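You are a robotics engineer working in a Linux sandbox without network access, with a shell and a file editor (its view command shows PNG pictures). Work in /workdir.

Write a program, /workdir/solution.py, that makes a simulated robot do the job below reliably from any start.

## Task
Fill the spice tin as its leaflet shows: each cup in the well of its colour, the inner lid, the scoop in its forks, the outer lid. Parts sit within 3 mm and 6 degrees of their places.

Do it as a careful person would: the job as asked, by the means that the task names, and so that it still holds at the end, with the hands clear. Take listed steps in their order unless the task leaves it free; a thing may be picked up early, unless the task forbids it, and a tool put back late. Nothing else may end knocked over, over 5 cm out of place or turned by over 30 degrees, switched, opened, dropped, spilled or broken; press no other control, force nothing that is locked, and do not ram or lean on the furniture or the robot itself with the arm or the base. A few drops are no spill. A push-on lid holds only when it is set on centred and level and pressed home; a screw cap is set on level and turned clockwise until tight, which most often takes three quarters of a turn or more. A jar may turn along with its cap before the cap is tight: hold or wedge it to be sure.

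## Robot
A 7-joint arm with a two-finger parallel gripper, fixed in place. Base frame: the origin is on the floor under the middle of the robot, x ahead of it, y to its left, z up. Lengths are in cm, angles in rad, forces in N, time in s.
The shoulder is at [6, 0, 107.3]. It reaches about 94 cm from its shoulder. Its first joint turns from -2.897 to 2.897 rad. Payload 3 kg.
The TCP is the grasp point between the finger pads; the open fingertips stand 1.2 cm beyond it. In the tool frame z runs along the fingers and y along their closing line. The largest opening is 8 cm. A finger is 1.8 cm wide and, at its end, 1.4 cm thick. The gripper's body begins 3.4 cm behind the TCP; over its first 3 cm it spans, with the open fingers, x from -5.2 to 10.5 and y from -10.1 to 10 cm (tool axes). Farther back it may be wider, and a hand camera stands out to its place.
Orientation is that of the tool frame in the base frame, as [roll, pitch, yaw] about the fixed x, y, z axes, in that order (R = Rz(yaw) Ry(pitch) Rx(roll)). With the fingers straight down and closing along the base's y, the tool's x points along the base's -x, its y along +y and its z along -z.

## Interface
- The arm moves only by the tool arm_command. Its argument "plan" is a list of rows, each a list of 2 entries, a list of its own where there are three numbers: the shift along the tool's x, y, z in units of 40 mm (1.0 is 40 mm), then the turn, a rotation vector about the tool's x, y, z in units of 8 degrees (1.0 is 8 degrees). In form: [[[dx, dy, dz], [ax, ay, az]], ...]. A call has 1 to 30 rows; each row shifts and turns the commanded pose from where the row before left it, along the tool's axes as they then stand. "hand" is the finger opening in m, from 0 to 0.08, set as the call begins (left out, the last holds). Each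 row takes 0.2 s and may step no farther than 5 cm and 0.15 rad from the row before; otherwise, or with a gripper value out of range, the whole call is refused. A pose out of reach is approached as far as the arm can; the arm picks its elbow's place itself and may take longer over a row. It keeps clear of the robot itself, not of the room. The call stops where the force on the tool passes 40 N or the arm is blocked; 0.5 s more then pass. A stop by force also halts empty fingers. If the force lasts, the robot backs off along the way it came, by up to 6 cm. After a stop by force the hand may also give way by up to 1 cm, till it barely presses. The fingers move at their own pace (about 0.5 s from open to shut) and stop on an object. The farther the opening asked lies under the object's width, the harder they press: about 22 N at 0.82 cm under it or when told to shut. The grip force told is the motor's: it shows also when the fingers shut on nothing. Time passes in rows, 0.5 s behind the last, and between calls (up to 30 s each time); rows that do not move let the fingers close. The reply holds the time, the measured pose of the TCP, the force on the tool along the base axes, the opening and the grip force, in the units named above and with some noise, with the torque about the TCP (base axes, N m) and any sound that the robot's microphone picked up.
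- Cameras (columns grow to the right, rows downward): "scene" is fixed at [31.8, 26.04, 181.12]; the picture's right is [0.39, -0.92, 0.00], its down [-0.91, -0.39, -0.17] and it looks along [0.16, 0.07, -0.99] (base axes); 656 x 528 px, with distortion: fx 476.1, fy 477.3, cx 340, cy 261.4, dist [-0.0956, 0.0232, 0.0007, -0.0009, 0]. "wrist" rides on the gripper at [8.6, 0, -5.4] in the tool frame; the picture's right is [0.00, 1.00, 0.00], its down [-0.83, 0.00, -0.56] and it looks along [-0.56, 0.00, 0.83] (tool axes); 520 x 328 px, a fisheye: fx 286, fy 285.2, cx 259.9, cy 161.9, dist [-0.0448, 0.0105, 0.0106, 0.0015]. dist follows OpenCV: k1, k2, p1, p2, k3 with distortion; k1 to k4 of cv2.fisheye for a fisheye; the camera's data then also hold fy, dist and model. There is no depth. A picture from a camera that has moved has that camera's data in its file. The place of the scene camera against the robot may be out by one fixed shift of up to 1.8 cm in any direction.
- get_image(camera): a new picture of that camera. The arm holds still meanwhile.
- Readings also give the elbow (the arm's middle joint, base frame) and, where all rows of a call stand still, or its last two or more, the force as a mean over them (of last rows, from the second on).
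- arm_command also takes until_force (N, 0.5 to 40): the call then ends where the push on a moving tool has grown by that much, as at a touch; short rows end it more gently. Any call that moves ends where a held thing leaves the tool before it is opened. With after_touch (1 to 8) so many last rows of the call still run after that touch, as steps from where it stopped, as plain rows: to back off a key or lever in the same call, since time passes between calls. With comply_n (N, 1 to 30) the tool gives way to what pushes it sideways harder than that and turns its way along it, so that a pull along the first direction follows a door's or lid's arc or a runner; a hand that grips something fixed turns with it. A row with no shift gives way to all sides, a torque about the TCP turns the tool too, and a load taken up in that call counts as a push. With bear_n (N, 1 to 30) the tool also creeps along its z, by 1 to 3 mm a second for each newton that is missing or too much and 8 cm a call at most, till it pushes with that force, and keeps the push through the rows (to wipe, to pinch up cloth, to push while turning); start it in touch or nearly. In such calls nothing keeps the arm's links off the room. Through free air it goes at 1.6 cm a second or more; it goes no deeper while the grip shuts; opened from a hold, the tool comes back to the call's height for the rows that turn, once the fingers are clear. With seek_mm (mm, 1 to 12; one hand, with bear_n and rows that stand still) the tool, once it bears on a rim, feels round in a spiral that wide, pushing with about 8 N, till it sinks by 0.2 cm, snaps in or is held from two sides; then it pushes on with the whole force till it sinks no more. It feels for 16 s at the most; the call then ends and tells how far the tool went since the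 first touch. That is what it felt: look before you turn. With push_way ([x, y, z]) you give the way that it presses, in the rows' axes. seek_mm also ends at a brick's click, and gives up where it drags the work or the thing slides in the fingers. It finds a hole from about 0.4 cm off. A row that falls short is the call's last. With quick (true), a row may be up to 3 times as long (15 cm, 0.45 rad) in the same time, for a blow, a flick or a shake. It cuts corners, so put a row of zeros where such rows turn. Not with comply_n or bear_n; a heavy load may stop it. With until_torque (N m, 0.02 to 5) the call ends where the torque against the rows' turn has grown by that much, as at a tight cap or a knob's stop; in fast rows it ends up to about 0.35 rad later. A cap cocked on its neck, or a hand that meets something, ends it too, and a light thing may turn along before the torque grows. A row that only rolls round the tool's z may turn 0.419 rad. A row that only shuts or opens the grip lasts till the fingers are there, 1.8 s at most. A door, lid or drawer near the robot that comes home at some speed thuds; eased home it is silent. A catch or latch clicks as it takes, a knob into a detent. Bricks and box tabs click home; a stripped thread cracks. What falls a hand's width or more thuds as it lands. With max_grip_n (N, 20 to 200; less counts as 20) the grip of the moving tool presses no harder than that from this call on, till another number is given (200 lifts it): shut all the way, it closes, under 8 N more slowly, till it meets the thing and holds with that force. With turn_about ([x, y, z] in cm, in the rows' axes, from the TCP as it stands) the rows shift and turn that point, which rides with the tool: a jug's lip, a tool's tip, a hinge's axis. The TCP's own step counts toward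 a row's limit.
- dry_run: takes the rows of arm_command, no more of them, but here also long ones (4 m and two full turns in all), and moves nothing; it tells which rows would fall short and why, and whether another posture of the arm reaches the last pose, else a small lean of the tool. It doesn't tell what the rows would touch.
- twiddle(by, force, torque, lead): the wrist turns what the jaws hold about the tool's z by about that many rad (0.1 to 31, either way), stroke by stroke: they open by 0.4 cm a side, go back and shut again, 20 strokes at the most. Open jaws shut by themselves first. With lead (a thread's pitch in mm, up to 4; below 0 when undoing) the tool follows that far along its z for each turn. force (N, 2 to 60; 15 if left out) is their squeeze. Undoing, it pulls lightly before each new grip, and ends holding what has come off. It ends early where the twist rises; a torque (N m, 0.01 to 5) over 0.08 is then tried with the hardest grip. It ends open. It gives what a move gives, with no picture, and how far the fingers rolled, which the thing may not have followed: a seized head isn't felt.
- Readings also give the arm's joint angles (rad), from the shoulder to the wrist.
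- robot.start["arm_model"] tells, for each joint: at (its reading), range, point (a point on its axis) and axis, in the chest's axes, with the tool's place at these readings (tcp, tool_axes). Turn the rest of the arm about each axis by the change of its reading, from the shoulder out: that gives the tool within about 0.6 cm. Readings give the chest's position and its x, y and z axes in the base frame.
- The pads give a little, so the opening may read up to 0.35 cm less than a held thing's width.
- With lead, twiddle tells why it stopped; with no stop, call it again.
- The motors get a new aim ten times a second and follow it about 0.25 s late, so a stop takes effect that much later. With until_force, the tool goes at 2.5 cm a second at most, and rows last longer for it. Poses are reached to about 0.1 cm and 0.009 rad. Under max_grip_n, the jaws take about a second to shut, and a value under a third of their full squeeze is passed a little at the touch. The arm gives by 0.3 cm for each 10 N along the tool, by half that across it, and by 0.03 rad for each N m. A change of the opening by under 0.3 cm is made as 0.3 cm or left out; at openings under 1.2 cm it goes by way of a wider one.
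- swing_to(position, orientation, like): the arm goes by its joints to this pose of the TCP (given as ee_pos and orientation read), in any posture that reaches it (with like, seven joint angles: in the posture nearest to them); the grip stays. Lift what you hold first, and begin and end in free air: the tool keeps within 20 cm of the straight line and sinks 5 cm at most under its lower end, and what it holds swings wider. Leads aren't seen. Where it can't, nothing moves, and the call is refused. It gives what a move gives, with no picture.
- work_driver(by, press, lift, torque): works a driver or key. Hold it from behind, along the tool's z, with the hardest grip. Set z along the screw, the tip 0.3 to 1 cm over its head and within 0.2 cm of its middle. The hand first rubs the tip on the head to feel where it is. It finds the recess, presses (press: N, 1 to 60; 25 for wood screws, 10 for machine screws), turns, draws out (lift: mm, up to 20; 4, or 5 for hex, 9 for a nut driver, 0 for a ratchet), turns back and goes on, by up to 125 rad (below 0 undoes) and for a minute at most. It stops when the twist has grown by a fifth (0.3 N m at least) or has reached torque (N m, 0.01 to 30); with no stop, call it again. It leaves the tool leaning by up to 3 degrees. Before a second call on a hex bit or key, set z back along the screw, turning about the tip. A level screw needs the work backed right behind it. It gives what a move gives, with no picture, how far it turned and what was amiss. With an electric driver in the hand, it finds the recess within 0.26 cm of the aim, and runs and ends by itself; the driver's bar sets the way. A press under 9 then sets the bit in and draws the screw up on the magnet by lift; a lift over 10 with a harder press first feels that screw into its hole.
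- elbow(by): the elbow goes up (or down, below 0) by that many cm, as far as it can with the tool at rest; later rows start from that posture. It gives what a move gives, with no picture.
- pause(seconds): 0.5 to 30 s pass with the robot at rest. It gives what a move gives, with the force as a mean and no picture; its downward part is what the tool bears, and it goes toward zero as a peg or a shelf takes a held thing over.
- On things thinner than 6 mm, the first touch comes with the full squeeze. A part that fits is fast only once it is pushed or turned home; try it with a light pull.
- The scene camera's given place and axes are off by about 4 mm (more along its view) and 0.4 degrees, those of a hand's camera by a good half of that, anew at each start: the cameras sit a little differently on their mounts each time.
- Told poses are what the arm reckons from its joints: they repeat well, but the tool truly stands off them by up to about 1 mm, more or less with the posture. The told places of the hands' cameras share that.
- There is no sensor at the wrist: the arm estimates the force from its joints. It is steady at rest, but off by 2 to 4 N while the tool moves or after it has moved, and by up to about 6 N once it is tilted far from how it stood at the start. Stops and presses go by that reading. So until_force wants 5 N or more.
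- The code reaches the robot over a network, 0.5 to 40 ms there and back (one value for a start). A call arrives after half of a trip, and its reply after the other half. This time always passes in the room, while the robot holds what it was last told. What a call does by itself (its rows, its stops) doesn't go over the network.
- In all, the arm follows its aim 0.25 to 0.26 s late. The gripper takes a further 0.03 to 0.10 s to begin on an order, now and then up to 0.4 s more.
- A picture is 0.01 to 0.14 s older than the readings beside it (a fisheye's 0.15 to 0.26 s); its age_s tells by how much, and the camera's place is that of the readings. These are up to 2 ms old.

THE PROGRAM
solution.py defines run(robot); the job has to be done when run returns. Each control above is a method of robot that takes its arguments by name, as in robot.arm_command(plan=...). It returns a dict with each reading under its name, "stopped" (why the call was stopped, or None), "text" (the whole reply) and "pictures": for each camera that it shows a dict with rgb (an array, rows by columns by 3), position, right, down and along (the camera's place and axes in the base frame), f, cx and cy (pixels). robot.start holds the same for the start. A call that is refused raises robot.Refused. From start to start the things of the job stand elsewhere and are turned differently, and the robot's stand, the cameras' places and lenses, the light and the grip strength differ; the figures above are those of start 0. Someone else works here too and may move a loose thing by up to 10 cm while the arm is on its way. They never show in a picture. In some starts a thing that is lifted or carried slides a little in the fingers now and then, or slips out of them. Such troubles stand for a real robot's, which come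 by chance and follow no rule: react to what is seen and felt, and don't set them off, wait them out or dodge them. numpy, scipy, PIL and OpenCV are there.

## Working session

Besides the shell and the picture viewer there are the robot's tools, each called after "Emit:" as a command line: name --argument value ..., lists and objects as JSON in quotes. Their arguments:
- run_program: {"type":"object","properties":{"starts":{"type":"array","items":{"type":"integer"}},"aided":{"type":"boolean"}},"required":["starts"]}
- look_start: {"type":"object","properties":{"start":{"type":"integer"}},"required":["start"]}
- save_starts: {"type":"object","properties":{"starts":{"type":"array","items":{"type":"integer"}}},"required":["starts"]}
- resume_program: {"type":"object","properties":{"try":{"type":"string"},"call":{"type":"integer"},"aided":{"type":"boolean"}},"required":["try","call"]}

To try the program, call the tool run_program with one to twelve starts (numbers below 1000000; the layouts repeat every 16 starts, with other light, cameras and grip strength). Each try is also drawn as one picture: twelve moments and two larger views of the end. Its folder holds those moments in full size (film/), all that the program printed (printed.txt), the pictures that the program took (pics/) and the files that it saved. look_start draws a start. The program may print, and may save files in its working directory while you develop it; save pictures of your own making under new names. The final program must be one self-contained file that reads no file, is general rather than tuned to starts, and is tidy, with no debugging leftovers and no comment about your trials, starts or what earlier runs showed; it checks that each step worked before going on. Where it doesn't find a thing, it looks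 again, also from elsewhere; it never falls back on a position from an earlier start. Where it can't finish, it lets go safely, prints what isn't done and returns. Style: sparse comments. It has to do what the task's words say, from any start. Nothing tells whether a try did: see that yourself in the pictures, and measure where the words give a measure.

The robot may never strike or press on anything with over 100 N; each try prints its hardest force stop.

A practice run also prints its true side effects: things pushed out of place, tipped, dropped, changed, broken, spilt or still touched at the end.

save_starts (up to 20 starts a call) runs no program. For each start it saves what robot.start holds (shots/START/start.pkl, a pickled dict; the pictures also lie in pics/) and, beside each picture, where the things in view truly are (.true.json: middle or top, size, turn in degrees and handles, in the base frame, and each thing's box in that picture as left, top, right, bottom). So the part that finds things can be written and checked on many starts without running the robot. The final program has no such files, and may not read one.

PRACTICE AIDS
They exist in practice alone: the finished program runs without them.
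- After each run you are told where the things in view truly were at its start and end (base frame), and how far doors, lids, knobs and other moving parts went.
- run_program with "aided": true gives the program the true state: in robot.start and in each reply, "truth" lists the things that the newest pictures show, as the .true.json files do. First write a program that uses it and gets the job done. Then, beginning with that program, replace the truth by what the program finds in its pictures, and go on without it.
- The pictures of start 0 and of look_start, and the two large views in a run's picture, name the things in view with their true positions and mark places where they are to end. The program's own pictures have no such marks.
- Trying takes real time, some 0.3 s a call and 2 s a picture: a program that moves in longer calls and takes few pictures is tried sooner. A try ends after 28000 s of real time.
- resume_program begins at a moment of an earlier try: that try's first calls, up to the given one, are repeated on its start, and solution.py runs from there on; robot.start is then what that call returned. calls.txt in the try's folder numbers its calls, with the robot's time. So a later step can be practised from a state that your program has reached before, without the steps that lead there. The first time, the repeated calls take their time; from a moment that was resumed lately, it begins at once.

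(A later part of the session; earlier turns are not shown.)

```bash
cd /workdir && ls dev && wc -l solution.py dev/p*.py && cat dev/p0*.py dev/p1*.py
```

```text
bak
base.py
build.sh
bundle.py
collect.py
data.py
dbg_rec.py
drops.py
ed.py
hv.py
lib.py
m1.py
m2.py
m3.py
m4.py
mont.py
moved.py
p0_head.py
p1_shapes.py
p2_view.py
p3_find.py
p4_arm.py
p5_plan.py
p6_job.py
pv.py
s1.py
s2.py
show.py
t1.py
t10.py
t11.py
t12.py
t13.py
t14.py
t2.py
t20.py
t21.py
t22.py
t23.py
t24.py
t25.py
t26.py
t27.py
t28.py
t29.py
t3.py
t30.py
t31.py
t32.py
t33.py
t4.py
t5.py
t6.py
t7.py
t8.py
t9.py
vis.py
x_leaf.py
x_reach.py
  1162 solution.py
    91 dev/p0_head.py
   129 dev/p1_shapes.py
   129 dev/p2_view.py
   121 dev/p3_find.py
   136 dev/p4_arm.py
   105 dev/p5_plan.py
   360 dev/p6_job.py
    15 dev/pv.py
  2248 total
"""Fills the spice tin: middle cup, six ring cups, inner lid, scoop, outer lid.

Lengths are in cm and angles in rad; a pose is a 4 x 4 matrix. Parts are found in the hand
camera's pictures by fitting the edges of their known shapes.
"""
from collections import namedtuple
from contextlib import suppress
from functools import lru_cache
from itertools import product

import cv2
import numpy as np
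from scipy.spatial.transform import Rotation

DEG = np.pi / 180
X, Y, Z = np.eye(3)


class Trouble(Exception):
    """A step that did not work out and may be tried again."""


class Lost(Exception):
    """The job can't be finished."""


# ---------------------------------------------------------------- geometry

def shift(x=0.0, y=0.0, z=0.0):
    pose = np.eye(4)
    pose[:3, 3] = x, y, z
    return pose


def turn(vector):
    pose = np.eye(4)
    pose[:3, :3] = cv2.Rodrigues(np.array(vector, float))[0]
    return pose


def moved(pose, step):
    return pose @ shift(*step[:3]) @ turn(step[3:])


def step_to(start, end):
    step = inverse(start) @ end
    return np.array([*step[:3, 3], *Rotation.from_matrix(step[:3, :3]).as_rotvec()])


def between(start, end, share):
    return moved(start, share * step_to(start, end))


def inverse(pose):
    return np.linalg.inv(pose)


def apply(pose, points):
    return np.asarray(points) @ pose[:3, :3].T + pose[:3, 3]


def unit(vectors):
    return vectors / (np.linalg.norm(vectors, axis=-1, keepdims=True) + 1e-12)


def wrap(angle, middle=0.0):
    return (angle - middle + np.pi) % (2 * np.pi) - np.pi + middle


def yaw_of(pose):
    return np.arctan2(pose[..., 1, 0] - pose[..., 0, 1], pose[..., 0, 0] + pose[..., 1, 1])


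def tilt_of(pose):
    return np.arccos(np.clip(pose[..., 2, 2], -1, 1))


def levelled(pose):
    return shift(*pose[:3, 3]) @ turn(yaw_of(pose) * Z)


def squared(pose):
    """The same axis with y level; one that is nearly upright or level is made so."""
    tilt = tilt_of(pose)
    square = np.round(tilt / (90 * DEG)) * 90 * DEG
    heading = np.arctan2(pose[1, 2], pose[0, 2])
    return shift(*pose[:3, 3]) @ turn(heading * Z) @ turn((square if abs(tilt - square) < 5 * DEG else tilt) * Y)


def apart(a, b):
    return np.linalg.norm(a[:2, 3] - b[:2, 3])


# ---------------------------------------------------------------- shapes

COUNTER, BOARD = 74.0, 74.8
CUPS = {"turmeric cup": (172, 110, 20), "chilli cup": (160, 52, 36), "cardamom cup": (92, 95, 41),
        "salt cup": (220, 205, 170), "cumin cup": (87, 54, 30), "mustard seed cup": (58, 49, 40),
        "rose petal cup": (150, 67, 73)}
WOOD, BLACK = (180, 128, 70), (40, 35, 28)
WELLS = dict(zip(CUPS, [shift(z=0.4)] + [turn(i * 60 * DEG * Z) @ shift(5.785, 0, 0.4) for i in range(6)]))
CUP_RADIUS, CUP_HEIGHT = 2.28, 3.6
FORKS_X, FORKS_Y = (0.0, -2.6), -4.7

# A cylinder or tube that stands on its pose; one with no height is glass and hides nothing.
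Drum = namedtuple("Drum", "pose radius height bore", defaults=[-1.0])

# edges: rows of point, direction, the side that it shows from (zero for any) and bulge
#   (the outline of a rounded part lies that far beside the point)
# patches: points with their colour
# radii, rise: the circles that the part is spotted by, and their height over its origin
# level: the height of the origin at rest
# spread: how far a first guess of the pose may be off
# turns: how many ways round to try
# flip: the move that turns over a part which looks much the same upside down
Shape = namedtuple("Shape", "edges drums patches radii rise level spread turns flip", defaults=[None])


def ring(radius, z, x=0.0, y=0.0, bulge=0.0):
    angles = np.linspace(0, 2 * np.pi, int(14 + 9 * radius), endpoint=False)
    return np.array([[x + radius * cos, y + radius * sin, z, -sin, cos, 0, 0, 0, 0, bulge]
                     for cos, sin in zip(np.cos(angles), np.sin(angles))])


def line(start, end, side=(0, 0, 0), bulge=0.0):
    way = np.subtract(end, start)
    count = int(np.linalg.norm(way) / 0.25) + 1
    return np.array([[*(start + way * (i + 0.5) / count), *unit(way), *side, bulge] for i in range(count)])


def block(middle, size, rounding=0.0):
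    """The upper and lower edges of a box; of rounded ones only those that make its outline."""
    half, edges = np.array(size) / 2 - rounding, []
    for side, up in product((X, Y, -X, -Y), (Z, -Z)):
        centre, along = middle + (side + up) * half, np.cross(Z, side) * half
        shows = side if up[2] < 0 else -side * (rounding > 0)
        edges.append(line(centre - along, centre + along, shows, rounding))
    return np.vstack(edges)


def dab(radius, z, x=0.0, y=0.0):
    return np.array([[x + radius * np.cos(a), y + radius * np.sin(a), z] for a in np.arange(12) * 30 * DEG])


def streak(start, end):
    return np.linspace(start, end, 12)


def placed(pose, drums):
    return [drum._replace(pose=pose @ drum.pose) for drum in drums]


def edges_at(pose, edges):
    points, ways, sides, bulges = np.hsplit(edges, [3, 6, 9])
    return apply(pose, points), ways @ pose[:3, :3].T, sides @ pose[:3, :3].T, bulges


def cup(colour):
    """The origin is the middle of the rim."""
    edges = [ring(CUP_RADIUS, 0), ring(2.04, 0), ring(CUP_RADIUS, -3.28), ring(2.04, -CUP_HEIGHT),
             line([0, 0, -3.2], [0, 0, -0.4], bulge=2.27)[::2], line([0, 0, -3.2], [0, 0, -0.4], bulge=-2.27)[::2]]
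    drums = [Drum(shift(z=-3.55), 2.04, 0.4), Drum(shift(z=-3.23), CUP_RADIUS, 2.7),
             Drum(shift(z=-0.6), CUP_RADIUS, 0.6, 2.04)]
    return Shape(np.vstack(edges), drums, [(dab(0.8, -0.5), colour)],
                 radii=(2.1,), rise=-0.1, level=BOARD + CUP_HEIGHT, spread=(1, 1, 0.5, 0.2, 0.2, 1e-3), turns=1,
                 flip=shift(z=-CUP_HEIGHT) @ turn(np.pi * Y))


def inner_lid(forks=FORKS_X):
    edges, drums, patches = [ring(8.73, 0.79), ring(0.99, 2.38)], [Drum(shift(), 8.73, 0.79), Drum(shift(), 0.99, 2.38)], []
    for x in forks:
        edges.append(block([x, FORKS_Y, 0.93], [0.59, 2.18, 0.24]))
        patches.append((streak([x, FORKS_Y - 0.5, 1.05], [x, FORKS_Y + 0.5, 1.05]), WOOD))
        for y in (FORKS_Y - 0.89, FORKS_Y + 0.89):
            corners = product((x - 0.295, x + 0.295), (y - 0.2, y + 0.2))
            edges += [block([x, y, 1.335], [0.59, 0.4, 0.57]), *(line([*xy, 1.05], [*xy, 1.62]) for xy in corners)]
            drums.append(Drum(shift(x, y), 0.3, 1.62))
    return Shape(np.vstack(edges), drums, patches,
                 radii=(8.73,), rise=0.8, level=BOARD, spread=(1, 1, 0.5, 0.05, 0.05, 0.2), turns=45)


def outer_lid():
    edges = [ring(9.16, 3.79), ring(9.14, 0.0), ring(6.54, 3.59), ring(1.37, 5.75), ring(1.32, 4.36)]
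    drums = [Drum(shift(), 9.16, 3.6, 8.9), Drum(shift(z=3.3), 9.16, 0.4, 6.54), Drum(shift(z=3.6), 6.54, 0),
             Drum(shift(z=4.36), 1.35, 1.39)]
    return Shape(np.vstack(edges), drums, [(dab(0.9, 5.75), BLACK)],
                 radii=(6.54, 9.16), rise=3.7, level=BOARD, spread=(1, 1, 0.5, 0.05, 0.05, 1e-3), turns=1)


def scoop():
    """The origin lies on the handle's axis, in the middle of the bowl."""
    handle = block([-3.14, 0, 0], [5.08, 1.2, 1.05], rounding=0.2)
    edges = [handle[handle[:, 0] < -1.3], ring(1.22, 0.52), ring(0.98, 0.55)]
    drums = [Drum(shift(z=-0.55), 1.1, 1.1), Drum(shift(-5.5) @ turn(90 * DEG * Y), 0.45, 4.4)]
    return Shape(np.vstack(edges), drums, [(streak([-4.9, 0, 0.55], [-1.7, 0, 0.55]), WOOD)],
                 radii=(1.0, 1.22), rise=0.55, level=BOARD + 1.1, spread=(1, 1, 0.5, 0.05, 0.05, 0.2), turns=36)


SHAPES = {**{name: cup(colour) for name, colour in CUPS.items()},
          "inner lid": inner_lid(), "scoop": scoop(), "outer lid": outer_lid()}


def tin(seated):
    """The tin with the parts that are in it, given as poses in its own axes."""
    edges, drums, patches = [ring(8.77, 4.78), ring(8.475, 4.76)], [Drum(shift(), 8.77, 4.8, 8.475)], []
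    if "inner lid" in seated:
        edges, seated = [ring(9.0, 3.4, bulge=0.2)], {name: seated[name] for name in seated if name not in CUPS}
    else:
        for name, well in WELLS.items():
            drums.append(Drum(well, 2.57, 1.0, 2.36))
            if name not in seated:
                edges += [ring(2.073, 0.41, *well[:2, 3]), ring(2.363, 1.37, *well[:2, 3])]
                patches.append((dab(1.0, 0.41, *well[:2, 3]), 0.7 * np.array(CUPS[name]) + 5))
    for name, pose in seated.items():
        part = inner_lid(forks=()) if name == "inner lid" and "scoop" in seated else SHAPES[name]
        edges.append(np.hstack(edges_at(pose, part.edges)))
        drums += placed(pose, part.drums)
        patches += [(apply(pose, points), colour) for points, colour in part.patches]
    return Shape(np.vstack(edges), drums, patches,
                 radii=(8.65,), rise=4.9, level=COUNTER, spread=(1, 1, 0.2, 0.004, 0.004, 0.2), turns=48)
```

```bash
cd /workdir && cat dev/p2*.py dev/p3*.py
```

```text
# ---------------------------------------------------------------- camera

Fit = namedtuple("Fit", "pose score")


def finger_drums(gap):
    parts = [(0.5, 0.8, -1.0, 0.88, 2.3), (-0.5, 0.8, -1.0, 0.88, 2.3), (0, 1.8, -3.4, 1.7, 2.7), (0, 3.2, -4.4, 2.1, 2.5)]
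    return [Drum(shift(x, side * (gap / 2 + out), z), radius, height)
            for side in (-1, 1) for x, out, z, radius, height in parts]


def hidden(points, eye, drums, skin=0.07):
    """Which points the drums hide from the eye; a point in a drum's skin is not hidden by that alone."""
    inward = inverse(np.array([drum.pose for drum in drums]))
    radius, height, bore = np.array([drum[1:] for drum in drums]).T[..., None]
    start = inward[:, :3, :3] @ points.T + inward[:, :3, 3:]
    way = inward[:, :3, :3] @ (eye - points).T + 1e-9
    square = (way[:, :2] ** 2).sum(1)
    nearest = -(start[:, :2] * way[:, :2]).sum(1) / square
    outer, inner = (np.sqrt(np.maximum(nearest ** 2 - ((start[:, :2] ** 2).sum(1) - size ** 2) / square, 0))
                    for size in (radius - skin, np.maximum(bore + skin, 0)))
    foot, top = -start[:, 2] / way[:, 2], (np.maximum(height - skin, 0) - start[:, 2]) / way[:, 2]
    enters = np.maximum(np.minimum(foot, top).clip(0, 1), nearest - outer)
    leaves = np.minimum(np.maximum(foot, top).clip(0, 1), nearest + outer)
    return ((enters < leaves) & ((enters < nearest - inner) | (leaves > nearest + inner))).any(0)


class View:
    """One picture of the hand camera. mount is the camera's error of place and turn; blockers hide parts of it."""

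    def __init__(self, picture, mount, blockers):
        self.image = cv2.GaussianBlur(np.asarray(picture["rgb"], np.float32), (0, 0), 0.7)
        axes = np.column_stack([picture["right"], picture["down"], picture["along"]])
        self.told = shift(*picture["position"]) @ turn(Rotation.from_matrix(axes).as_rotvec())
        self.focal = np.array([picture["f"], picture["fy"]])
        self.middle = np.array([picture["cx"], picture["cy"]])
        self.lens = [*picture["dist"][::-1], 1.0]
        self.blockers = blockers
        self.remount(mount)

    def remount(self, mount):
        self.mount = mount
        self.pose = moved(self.told, mount)
        self.eye = self.pose[:3, 3]

    def project(self, points):
        local = (points - self.eye) @ self.pose[:3, :3]
        off = np.hypot(local[..., 0], local[..., 1]) + 1e-9
        angle = np.arctan2(off, local[..., 2])
        scale = angle * np.polyval(self.lens, angle ** 2) / off
        return local[..., :2] * scale[..., None] * self.focal + self.middle

    def colours(self, pixels):
        return cv2.remap(self.image, pixels.astype(np.float32), None, cv2.INTER_LINEAR, borderMode=cv2.BORDER_REPLICATE)

    def sees(self, points, drums=()):
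        pixels = self.project(points)
        seen = ((pixels > 3) & (pixels < np.array(self.image.shape[1::-1]) - 4)).all(-1)
        seen[seen] = ~hidden(points[seen], self.eye, [*self.blockers, *drums])
        return seen

    def outline(self, shape, pose):
        """The visible edge points of a shape, with their directions."""
        points, ways, sides, bulges = edges_at(pose, shape.edges)
        points = points + bulges * unit(np.cross(ways, self.eye - points))
        seen = self.sees(points, placed(pose, shape.drums)) & ((sides * (self.eye - points)).sum(1) >= 0)
        return points[seen], ways[seen]

    def match(self, points, ways, reach):
        """Seeks an edge across each point: its offset in pixels, its clearness, and the pixels per cm of shift."""
        near = self.project(points[:, None] + 0.01 * np.vstack([[0, 0, 0], np.eye(3)]))
        pixels, rates = near[:, 0], (near[:, 1:] - near[:, :1]) / 0.01
        along = unit(np.einsum("ni,nij->nj", ways, rates))
        across = along[:, ::-1] * [-1, 1]
        steps = np.arange(-reach - 1, reach + 1.01, 0.25)
        cut = pixels[:, None] + across[:, None] * steps[:, None]
        before, behind = self.colours(cut - along[:, None]), self.colours(cut + along[:, None])
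        profile = (before + behind) / 2
        slope = np.linalg.norm(profile[:, 4:] - profile[:, :-4], axis=2)
        askew = np.linalg.norm(behind - before, axis=2)[:, 3:-3] / 2
        left, middle, right = slope[:, :-2], slope[:, 1:-1], slope[:, 2:]
        clear = (middle >= left) * (middle > right) * middle ** 2 / (middle ** 2 + 4 * askew ** 2 + 9)
        offsets = steps[3:-3] + 0.125 * np.clip((right - left) / (np.abs(2 * middle - left - right) + 1e-6), -1, 1)
        best = np.arange(len(points)), (clear * np.sqrt(middle) * np.exp(-0.5 * (offsets / reach) ** 2)).argmax(1)
        return offsets[best], clear[best], np.einsum("nij,nj->ni", rates, across)


def fit(shape, guess, views, spread, start=None, reaches=(6, 4, 3, 2, 1.5), calibrate=False):
    """Fits the pose to the pictures' edges; spread tells how far it may be off the guess, in its own axes."""
    stiffness = 1 / np.array([*spread, *[0.3] * 3, *[0.008] * 3]) ** 2
    free = 12 if calibrate else 6
    pose, score = guess if start is None else start, 0.0
    for reach in reaches:
        found = []
        for view in views:
            points, ways = view.outline(shape, pose)
            if len(points):
                offsets, clear, rates = view.match(points, ways, reach)
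                slopes = [sign * part @ frame[:3, :3] for sign, frame in [(1, pose), (-1, view.pose)]
                          for part in (rates, np.cross(points - frame[:3, 3], rates))]
                found.append(np.column_stack([offsets, clear, *slopes]))
        if sum(map(len, found)) < 0.12 * len(shape.edges):
            return Fit(guess, 0.0)
        found = np.vstack(found)
        offsets, clear, slopes = found[:, 0], found[:, 1], found[:, 2:2 + free]
        pull = (stiffness * [*step_to(guess, pose), *views[0].mount])[:free]
        step = np.zeros(free)
        for _ in range(8):
            weights = clear / (1 + ((offsets - slopes @ step) / (0.3 * reach)) ** 2)
            step = np.linalg.solve(slopes.T * weights @ slopes + np.diag(stiffness[:free]),
                                   slopes.T @ (weights * offsets) - pull)
        pose = moved(pose, step[:6])
        for view in views if calibrate else []:
            view.remount(view.mount + step[6:])
        score = np.mean(clear * np.exp(-0.5 * ((offsets - slopes @ step) / 0.7) ** 2))
    return Fit(pose, score)


def polish(shape, guess, views, spread, scatter):
    """The best of many fits from scattered starts; one alone may catch on the wrong edges."""
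    chance = np.random.default_rng(0)
    best = fit(shape, guess, views, spread)
    for size, count in [(1.0, 20), (0.5, 10), (0.25, 6)]:
        starts = [moved(best.pose, size * chance.normal(size=6) * scatter) for _ in range(count)]
        fits = [fit(shape, guess, views, spread, start, (5, 3, 2, 2, 1.5)) for start in starts]
        best = max([best] + fits, key=lambda found: found.score)
    return best


# ---------------------------------------------------------------- finding

TOPPLED = 45 * DEG


def edge_field(image):
    """At each pixel the way across the edge there, with its angle doubled; the length tells how clear it is."""
    dx, dy = (cv2.Sobel(image, -1, *order, scale=0.125) for order in [(1, 0), (0, 1)])
    weight = 1 / ((dx * dx + dy * dy).sum(2) + 6)
    return (dx * dx - dy * dy).sum(2) * weight, (2 * dx * dy).sum(2) * weight


@lru_cache(32)
def circles(view, radii, height):
    """Middles of level circles of these radii at this height, each with the share of it that shows as an edge."""
    cell, extent = min(0.09 + 0.03 * radii[0], 0.25), 10 + 1.1 * (view.eye[2] - height)
    span = np.arange(-extent, extent, cell)
    grid = np.dstack([*np.meshgrid(view.eye[0] + span, view.eye[1] + span), np.full([len(span)] * 2, height)])
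    seen = cv2.erode(view.sees(grid).astype(np.float32), None)
    fields = [field * seen for field in edge_field(view.colours(view.project(grid)))]
    reach = int(max(radii) / cell) + 3
    y, x = np.mgrid[-reach:reach + 1, -reach:reach + 1]
    band = sum(np.exp(-0.5 * (np.hypot(x, y) - radius / cell) ** 2) for radius in radii)
    band /= band.sum()
    double = 2 * np.arctan2(y, x)
    total, shown = (sum(cv2.filter2D(image, -1, kernel, borderType=cv2.BORDER_CONSTANT) for image, kernel in pairs)
                    for pairs in [zip(fields, (band * np.cos(double), band * np.sin(double))), [(seen, band)]])
    share = total / np.maximum(shown, 0.8)
    peaks = (share == cv2.dilate(share, np.ones((15, 15)))) & (share > 0.3)
    return list(zip(share[peaks], grid[peaks]))


def standing_circles(view, radius, height):
    """Poses of circles that stand on edge and face the camera, with their middles at this height; the clearest first."""
    span = np.arange(-1.8, 1.8, 0.02) * (view.eye[2] - height)
    grid = np.dstack([*np.meshgrid(view.eye[0] + span, view.eye[1] + span), np.full([len(span)] * 2, height)])
    faces = [turn(heading * Z) @ turn(90 * DEG * Y) for heading in np.arange(24) * 15 * DEG]
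    field = cv2.GaussianBlur(np.dstack(edge_field(view.image)), (0, 0), 1.0) @ [1, 1j]
    seen, shares = view.sees(grid), np.zeros([len(faces), *grid.shape[:2]], np.float32)
    for face, share in zip(faces, shares):
        where = seen & (unit(view.eye - grid) @ face[:3, 2] > 0.4)
        pixels = view.project(grid[where][:, None] + apply(face, dab(radius, 0)))
        along = (np.roll(pixels, 1, 1) - np.roll(pixels, -1, 1)) @ [1, 1j]
        columns, rows = np.moveaxis(pixels.round().astype(int).clip(0, np.array(field.shape[::-1]) - 1), -1, 0)
        share[where] = -(field[rows, columns] * along.conj() / along).real.mean(1)
    best, which = shares.max(0), shares.argmax(0)
    peaks = (best == cv2.dilate(best, np.ones((7, 7)))) & (best > 0.3)
    return [shift(*grid[peaks][i]) @ faces[which[peaks][i]] for i in np.argsort(-best[peaks])]


def off_colour(shape, poses, views):
    """For each pose, how far the patches are from their colours; about 0.4 tells one spice from the next."""
    spots, wanted = (np.array(column) for column in zip(*shape.patches))
    points = np.array([apply(pose, spots) for pose in poses])
    misses = []
    for view in views:
        seen = np.array([view.sees(some, placed(pose, shape.drums)) for some, pose in zip(points, poses)])
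        colours = view.colours(view.project(points).reshape(len(poses), -1, 2)).reshape(points.shape)
        red, green, blue = np.moveaxis(np.log((colours + 8) / (wanted[:, None] + 8)), -1, 0)
        miss = np.linalg.norm([red - green, blue - green, 0.1 * (red + green + blue)], axis=0)
        misses.append(np.ma.array(miss, mask=~seen))
    return np.ma.median(np.ma.median(np.ma.concatenate(misses, 2), 2), 1).filled(np.inf)


def facing(views, point):
    """The two views that look most steeply down on the point."""
    seeing = [view for view in views if view.sees(point[None])[0]]
    return sorted(seeing, key=lambda view: -unit(view.eye - point)[2])[:2]


def spot(shape, views, levels):
    """Likely poses of a part in the pictures, with its origin at one of these heights; the likeliest first."""
    marks = [mark for view, level in product(views, levels) for mark in circles(view, shape.radii, level + shape.rise)]
    tried, ranked = [], []
    for _, point in sorted(marks, key=lambda mark: -mark[0])[:120]:
        near = facing(views, point)
        if not near or any(np.linalg.norm(point - other) < 0.7 for other in tried):
            continue
        tried.append(point)
        origin = shift(*point - shape.rise * Z)
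        guesses = [origin @ turn(2 * np.pi * i / shape.turns * Z) for i in range(shape.turns)]
        misses = off_colour(shape, guesses, near[:1])
        fits = [fit(shape, guesses[i], near, shape.spread) for i in np.argsort(misses)[:3] if misses[i] < 0.36]
        ranked += [(score - 0.7 * off_colour(shape, [pose], near)[0], pose) for pose, score in fits]
    return best_apart(ranked)


def spot_fallen(shape, views):
    """Likely poses of a cup that lies on its side or stands on its rim; the likeliest first."""
    ranked = []
    for view, surface in product(views, (COUNTER, BOARD)):
        marks = sorted(circles(view, shape.radii, surface + CUP_HEIGHT), key=lambda mark: -mark[0])
        ends = standing_circles(view, shape.radii[0], surface + CUP_RADIUS)[:12]
        for guess in ends + [end @ shape.flip for end in ends + [shift(*point) for _, point in marks[:8]]]:
            pose, score = fit(shape, guess, views, shape.spread)
            miss = off_colour(shape, [pose], views)[0]
            ranked.append((score - 0.7 * (miss if np.isfinite(miss) else 0.15), pose))
    return best_apart(ranked)


def best_apart(ranked):
    poses = []
    for merit, pose in sorted(ranked, key=lambda entry: -entry[0]):
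        if merit > 0.2 and all(apart(pose, other) > 2 for other in poses):
            poses.append(pose)
    return poses


def confirm(shape, guess, views):
    """The part's exact pose, or None if the pictures don't bear the guess out."""
    scatter = np.array(shape.spread) * [0.1, 0.1, 0.3, 1, 1, 0.1]
    pose, score = polish(shape, guess, views, shape.spread, scatter)
    if shape.flip is not None:
        other = polish(shape, pose @ shape.flip, views, shape.spread, scatter)
        pose, score = other if other.score > score + 0.03 else (pose, score)
    each = [fit(shape, pose, [view], [1e-3] * 6, reaches=(1.5,)).score for view in views]
    miss = off_colour(shape, [pose], views)[0]
    coloured = miss < 0.3 or np.isinf(miss) and tilt_of(pose) > TOPPLED
    return pose if score > 0.47 and min(each) > 0.36 and coloured else None
```

```bash
cd /workdir && cat dev/p4*.py dev/p5*.py
```

```text
# ---------------------------------------------------------------- arm

SHOULDER = np.array([6.0, 0.0, 107.3])
WRIST_BACK, WRIST_SIDE = 20.7, 8.8
STRETCH = (23.5, 71.6)
TWIST = (-124 * DEG, 222 * DEG)
FINGERS_DOWN = turn(np.pi * Y)
CAMERA_PLACE, CAMERA_PITCH = np.array([8.6, 0.0, -5.4]), 34 * DEG


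def tool_pose(point, heading, lean=0.0):
    """The camera looks toward heading; a positive lean points the fingers that way too."""
    return shift(*point) @ turn(heading * Z) @ turn(-lean * Y) @ FINGERS_DOWN


def bearing(point):
    return np.arctan2(point[..., 1] - SHOULDER[1], point[..., 0] - SHOULDER[0])


def twist_of(tool):
    """The hand's heading against the way from the shoulder to it."""
    return wrap(yaw_of(tool @ FINGERS_DOWN) - bearing(tool[..., :3, 3]), np.mean(TWIST))


def stretch_of(tool):
    """How far the wrist is from the shoulder."""
    x, y, z = np.einsum("...ij,...i->j...", tool[..., :3, :3], SHOULDER - tool[..., :3, 3])
    return np.hypot(np.hypot(x, y) - WRIST_SIDE, z + WRIST_BACK)


def reachable(tool, spare=0.0):
    stretch, twist = stretch_of(tool), twist_of(tool)
    return (STRETCH[0] <= stretch) & (stretch <= STRETCH[1] - spare) & (TWIST[0] <= twist) & (twist <= TWIST[1])


def in_range(poses):
    return [pose for pose in poses if np.linalg.norm(pose[:3, 3] - SHOULDER) < 98]


def view_pose(target, twist, pitch, distance):
    """A reachable pose whose camera aims at target, as near as may be to this pitch from the vertical."""
    heading = bearing(target) + twist
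    for angle in sorted(np.arange(0, 62, 2) * DEG, key=lambda a: abs(a - pitch)):
        eye = target - distance * apply(turn(heading * Z), [np.sin(angle), 0, -np.cos(angle)])
        tool = tool_pose(eye, heading, angle - CAMERA_PITCH) @ shift(*-CAMERA_PLACE)
        if reachable(tool, spare=1):
            return tool
    raise Trouble("a place is out of sight")


def arc(start, end):
    """The way from start to end round the shoulder, with the wrist turning within its range."""
    def split(tool):
        x, y = tool[:2, 3] - SHOULDER[:2]
        way, twist = bearing(tool[:3, 3]), twist_of(tool)
        slant = step_to(turn((way + twist) * Z), tool @ FINGERS_DOWN)[3:]
        return np.array([np.hypot(x, y), way, tool[2, 3], twist, *slant])

    first, last = split(start), split(end)
    limit = max(stretch_of(start), stretch_of(end), STRETCH[1] - 2)

    def at(share):
        radius, way, height, twist, *slant = first + share * (last - first)
        spoke, hand = shift(*SHOULDER[:2], height) @ turn(way * Z), turn(twist * Z) @ turn(slant) @ FINGERS_DOWN
        too_far = max(stretch_of(spoke @ shift(radius) @ hand) - limit, 0)
        return spoke @ shift(radius - too_far) @ hand
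    return at


def row(start, end):
    step = step_to(start, end)
    return [(step[:3] / 4).tolist(), (step[3:] / (8 * DEG)).tolist()]


class Arm:
    """Keeps track of the measured pose and of the commanded one (aim), from which the rows count."""

    def __init__(self, robot):
        self.robot = robot
        self.note(robot.start)
        self.aim = self.pose

    def note(self, reply):
        self.pose = shift(*reply["ee_pos"]) @ turn(Rotation.from_euler("xyz", reply["orientation"]).as_rotvec())
        self.gap = reply["finger_gap"]
        self.stopped = reply["stopped"]

    def miss(self, tool):
        return np.linalg.norm(self.pose[:3, 3] - tool[:3, 3])

    def follow(self, path, **options):
        """Runs through the poses; false if the robot stopped on the way."""
        for first in range(0, len(path), 30):
            part = path[first:first + 30]
            try:
                self.note(self.robot.arm_command(plan=[row(a, b) for a, b in zip([self.aim] + part, part)], **options))
            except self.robot.Refused as refusal:
                raise Trouble(f"a move was refused ({refusal})") from refusal
            if self.stopped:
                self.aim = self.pose
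                return False
            self.aim = part[-1]
        astray = self.miss(self.aim) > 0.4 or np.linalg.norm(step_to(self.aim, self.pose)[3:]) > 1.5 * DEG
        self.aim = self.pose if astray else between(self.aim, self.pose, 0.3)
        return True

    def move(self, tool, pace=3.5):
        """A smooth move through free air."""
        way = arc(self.aim, tool)
        probe = [way(share) for share in np.linspace(0, 1, 11)]
        steps = [step_to(a, b) for a, b in zip(probe, probe[1:])]
        length = 10 * max(max(np.linalg.norm(step[:3]) / pace, np.linalg.norm(step[3:]) / 0.14) for step in steps)
        count = int(1.5 * length) + 1
        path = [way(3 * s * s - 2 * s ** 3) for s in np.arange(1, count + 1) / count]
        if not self.follow(path + [tool] * 3):
            raise Trouble(f"a move was stopped ({self.stopped})")
        if self.miss(tool) > 0.6:
            raise Trouble("a move fell short")

    def settle(self, tool):
        """Moves there and works off the joints' stiction."""
        for _ in range(3):
            self.move(tool)
            if apart(self.pose, tool) < 0.06:
                break

    def feel(self, tool, force, stride=0.4):
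        """A straight, slow move that ends at a touch; true if there was one."""
        count = int(np.linalg.norm(tool[:3, 3] - self.aim[:3, 3]) / stride) + 1
        return not self.follow([between(self.aim, tool, (i + 1) / count) for i in range(count)], until_force=force)

    def at_height(self, z):
        return shift(z=z - self.aim[2, 3]) @ self.aim

    def fingers(self, gap):
        self.follow([self.aim] * 3, hand=float(np.clip(gap, 0, 8)) / 100)


# ---------------------------------------------------------------- grasps

# width, opening, release: finger gaps when holding, taking and letting go
# bites: where on the part the pads' middles may close, the best first
# pitch: how far the hand may lean against the part, in degrees
# spins: how many ways round the hand may stand to the part
# play: how far the part may sit off its planned pose in the fingers
# foot: how far the part reaches below its origin
# depth: how far it sinks into its place
# proud: how high over its place it may stand to be let go
# slack: how far beside its place it may be seen to count as in it
# wrong_way: the cost of setting the part down turned otherwise than its place
Grip = namedtuple("Grip", "width opening release bites pitch spins play foot depth proud slack wrong_way")
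CUP_GRIP = Grip(4.55, 6.0, 5.0, [(x, 0, z) for z in (-1.4, -1.0, -0.6, -2.0, -2.6) for x in (0, -0.33, 0.33)], 180, 24,
                play=(0.3, 0.04, 0.5, 0.005, 0.15, 1e-3), foot=CUP_HEIGHT, depth=1.0, proud=0.45, slack=0.3, wrong_way=0)
GRIPS = {**dict.fromkeys(CUPS, CUP_GRIP),
         "inner lid": Grip(2.0, 3.6, 3.0, [(0, 0, 1.65), (0, 0, 1.85)], 44, 24, play=(0.1, 0.1, 0.3, 0.03, 0.03, 0.1),
                           foot=0, depth=0.6, proud=0.3, slack=0.4, wrong_way=12),
         "scoop": Grip(1.1, 2.6, 2.0, [(-3.49, 0, 0.4)], 0, 2, play=(0.02, 0.04, 0.3, 0.01, 0.12, 0.01),
                       foot=0.55, depth=0.7, proud=0.35, slack=0.2, wrong_way=np.inf),
         "outer lid": Grip(2.75, 4.4, 3.8, [(0, 0, 4.7), (0, 0, 4.95)], 44, 24, play=(0.15, 0.04, 0.3, 0.005, 0.05, 1e-3),
                           foot=0, depth=1.5, proud=0.7, slack=0.4, wrong_way=0)}
PAD_MIDDLE, FINGERTIP = 0.6, 1.2
MOST_LEAN, TIP = 46 * DEG, 64 * DEG


def hand_points(gap):
    """Points on the fingers and under the hand's body, each with the room it should have."""
    fingers = [[x, side * (gap / 2 + share * max(1.4, 1.05 + 0.52 * up)), FINGERTIP - up, 0.5]
               for x, side, share, up in product((-0.9, 0.9), (-1, 1), (0, 0.5, 1), (0, 0.7, 1.2, 2, 2.8))]
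    body = [[x, y, -3.4, 1.5] for x, y in product(np.linspace(-5.2, 10.5, 6), np.linspace(-10, 10, 7))]
    return np.hsplit(np.array(fingers + body), [3])


def awkwardness(all_tools, gap, drums):
    """The cost of each tool pose: infinite if out of reach or in collision."""
    costs, lean = np.full(all_tools.shape[:-2], np.inf), np.pi - tilt_of(all_tools)
    chosen = (lean < MOST_LEAN) & reachable(all_tools) & reachable(shift(z=8) @ all_tools)
    tools, (hand, room) = all_tools[chosen], hand_points(gap)
    points = hand @ np.swapaxes(tools[:, :3, :3], 1, 2) + tools[:, None, :3, 3]
    lowest = points[:, room[:, 0] > 1, 2].min(1)
    possible = lowest > BOARD + 0.7
    cost = ((twist_of(tools) / (110 * DEG)) ** 2 + 1.5 * lean[chosen] + 0.25 * np.maximum(82 - lowest, 0)
            + 0.3 * np.maximum(stretch_of(tools) - STRETCH[1] + 4, 0))
    for drum in drums:
        if (np.linalg.norm(tools[:, :3, 3] - drum.pose[:3, 3], axis=1) < drum.radius + 18).any():
            x, y, z = np.moveaxis(apply(inverse(drum.pose), points), -1, 0)
            out = np.hypot(x, y)
            distance = np.max([out - drum.radius, drum.bore - out, z - drum.height, -z - 1], axis=0)
            shortage = np.maximum(1 - distance / room[:, 0], 0).max(1)
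            cost += 3 * shortage ** 2
            possible &= shortage < 1.25
    costs[chosen] = np.where(possible, cost, np.inf)
    return costs


def spins(grip):
    return np.array([turn(2 * np.pi * i / grip.spins * Z) for i in range(grip.spins)])


def plan_grasp(name, pose, targets, drums, whim):
    """A grasp with which the part can also be left on one of the targets, or None; whim varies the choice.

    It is given as the part's pose, turned to suit the hand if the part is round, and the tool's pose.
    """
    grip = GRIPS[name]
    options = list(product(grip.bites, np.arange(-grip.pitch, grip.pitch + 1, 4) * DEG))
    grasps = np.array([shift(*bite) @ turn(pitch * Y) @ FINGERS_DOWN @ shift(z=-PAD_MIDDLE) for bite, pitch in options])
    hub = shift(*grip.bites[0][:2])
    ways = hub @ spins(grip) @ inverse(hub)
    grasps = ways @ grasps[:, None]
    cost = awkwardness(pose @ grasps, grip.opening, drums + placed(pose, SHAPES[name].drums))
    cost += np.array([[np.abs(np.subtract(bite, grip.bites[0])).sum()] for bite, _ in options])
    useful = np.isfinite(cost).any(1)
    leave = np.min([awkwardness(target @ grasps[useful], grip.release, drums) for target in targets], axis=0)
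    cost[useful] += 1.2 * np.minimum(leave, leave.min(1, keepdims=True) + grip.wrong_way)
    cost += whim * np.random.default_rng().random(cost.shape)
    option, spin = np.unravel_index(cost.argmin(), cost.shape)
    if np.isinf(cost[option, spin]):
        return None
    return pose @ ways[spin] if grip.wrong_way == 0 else pose, pose @ grasps[option, spin]


def plan_seat(name, hold, targets, drums):
    """The pose on one of the targets in which the held part can best be set down."""
    grip = GRIPS[name]
    seats = np.array(targets)[:, None] @ spins(grip)
    cost = awkwardness(seats @ inverse(hold), grip.release, drums)
    cost[:, 1:] += grip.wrong_way
    if np.isinf(cost.min()):
        raise Trouble(f"there is no room to set the {name} down")
    return seats[np.unravel_index(cost.argmin(), cost.shape)]


def underside(name, pose):
    tilt = tilt_of(pose)
    return pose[2, 3] - GRIPS[name].foot * max(np.cos(tilt), 0) - max(SHAPES[name].radii) * np.sin(tilt)


def tipped(name, spot, tilt):
    """The poses of a cup that touches down on the spot with this tilt, facing every way."""
    pose = turn(tilt * Y) @ shift(z=CUP_HEIGHT / 2)
    return list(spot @ spins(CUP_GRIP) @ shift(z=-underside(name, pose)) @ pose)
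```

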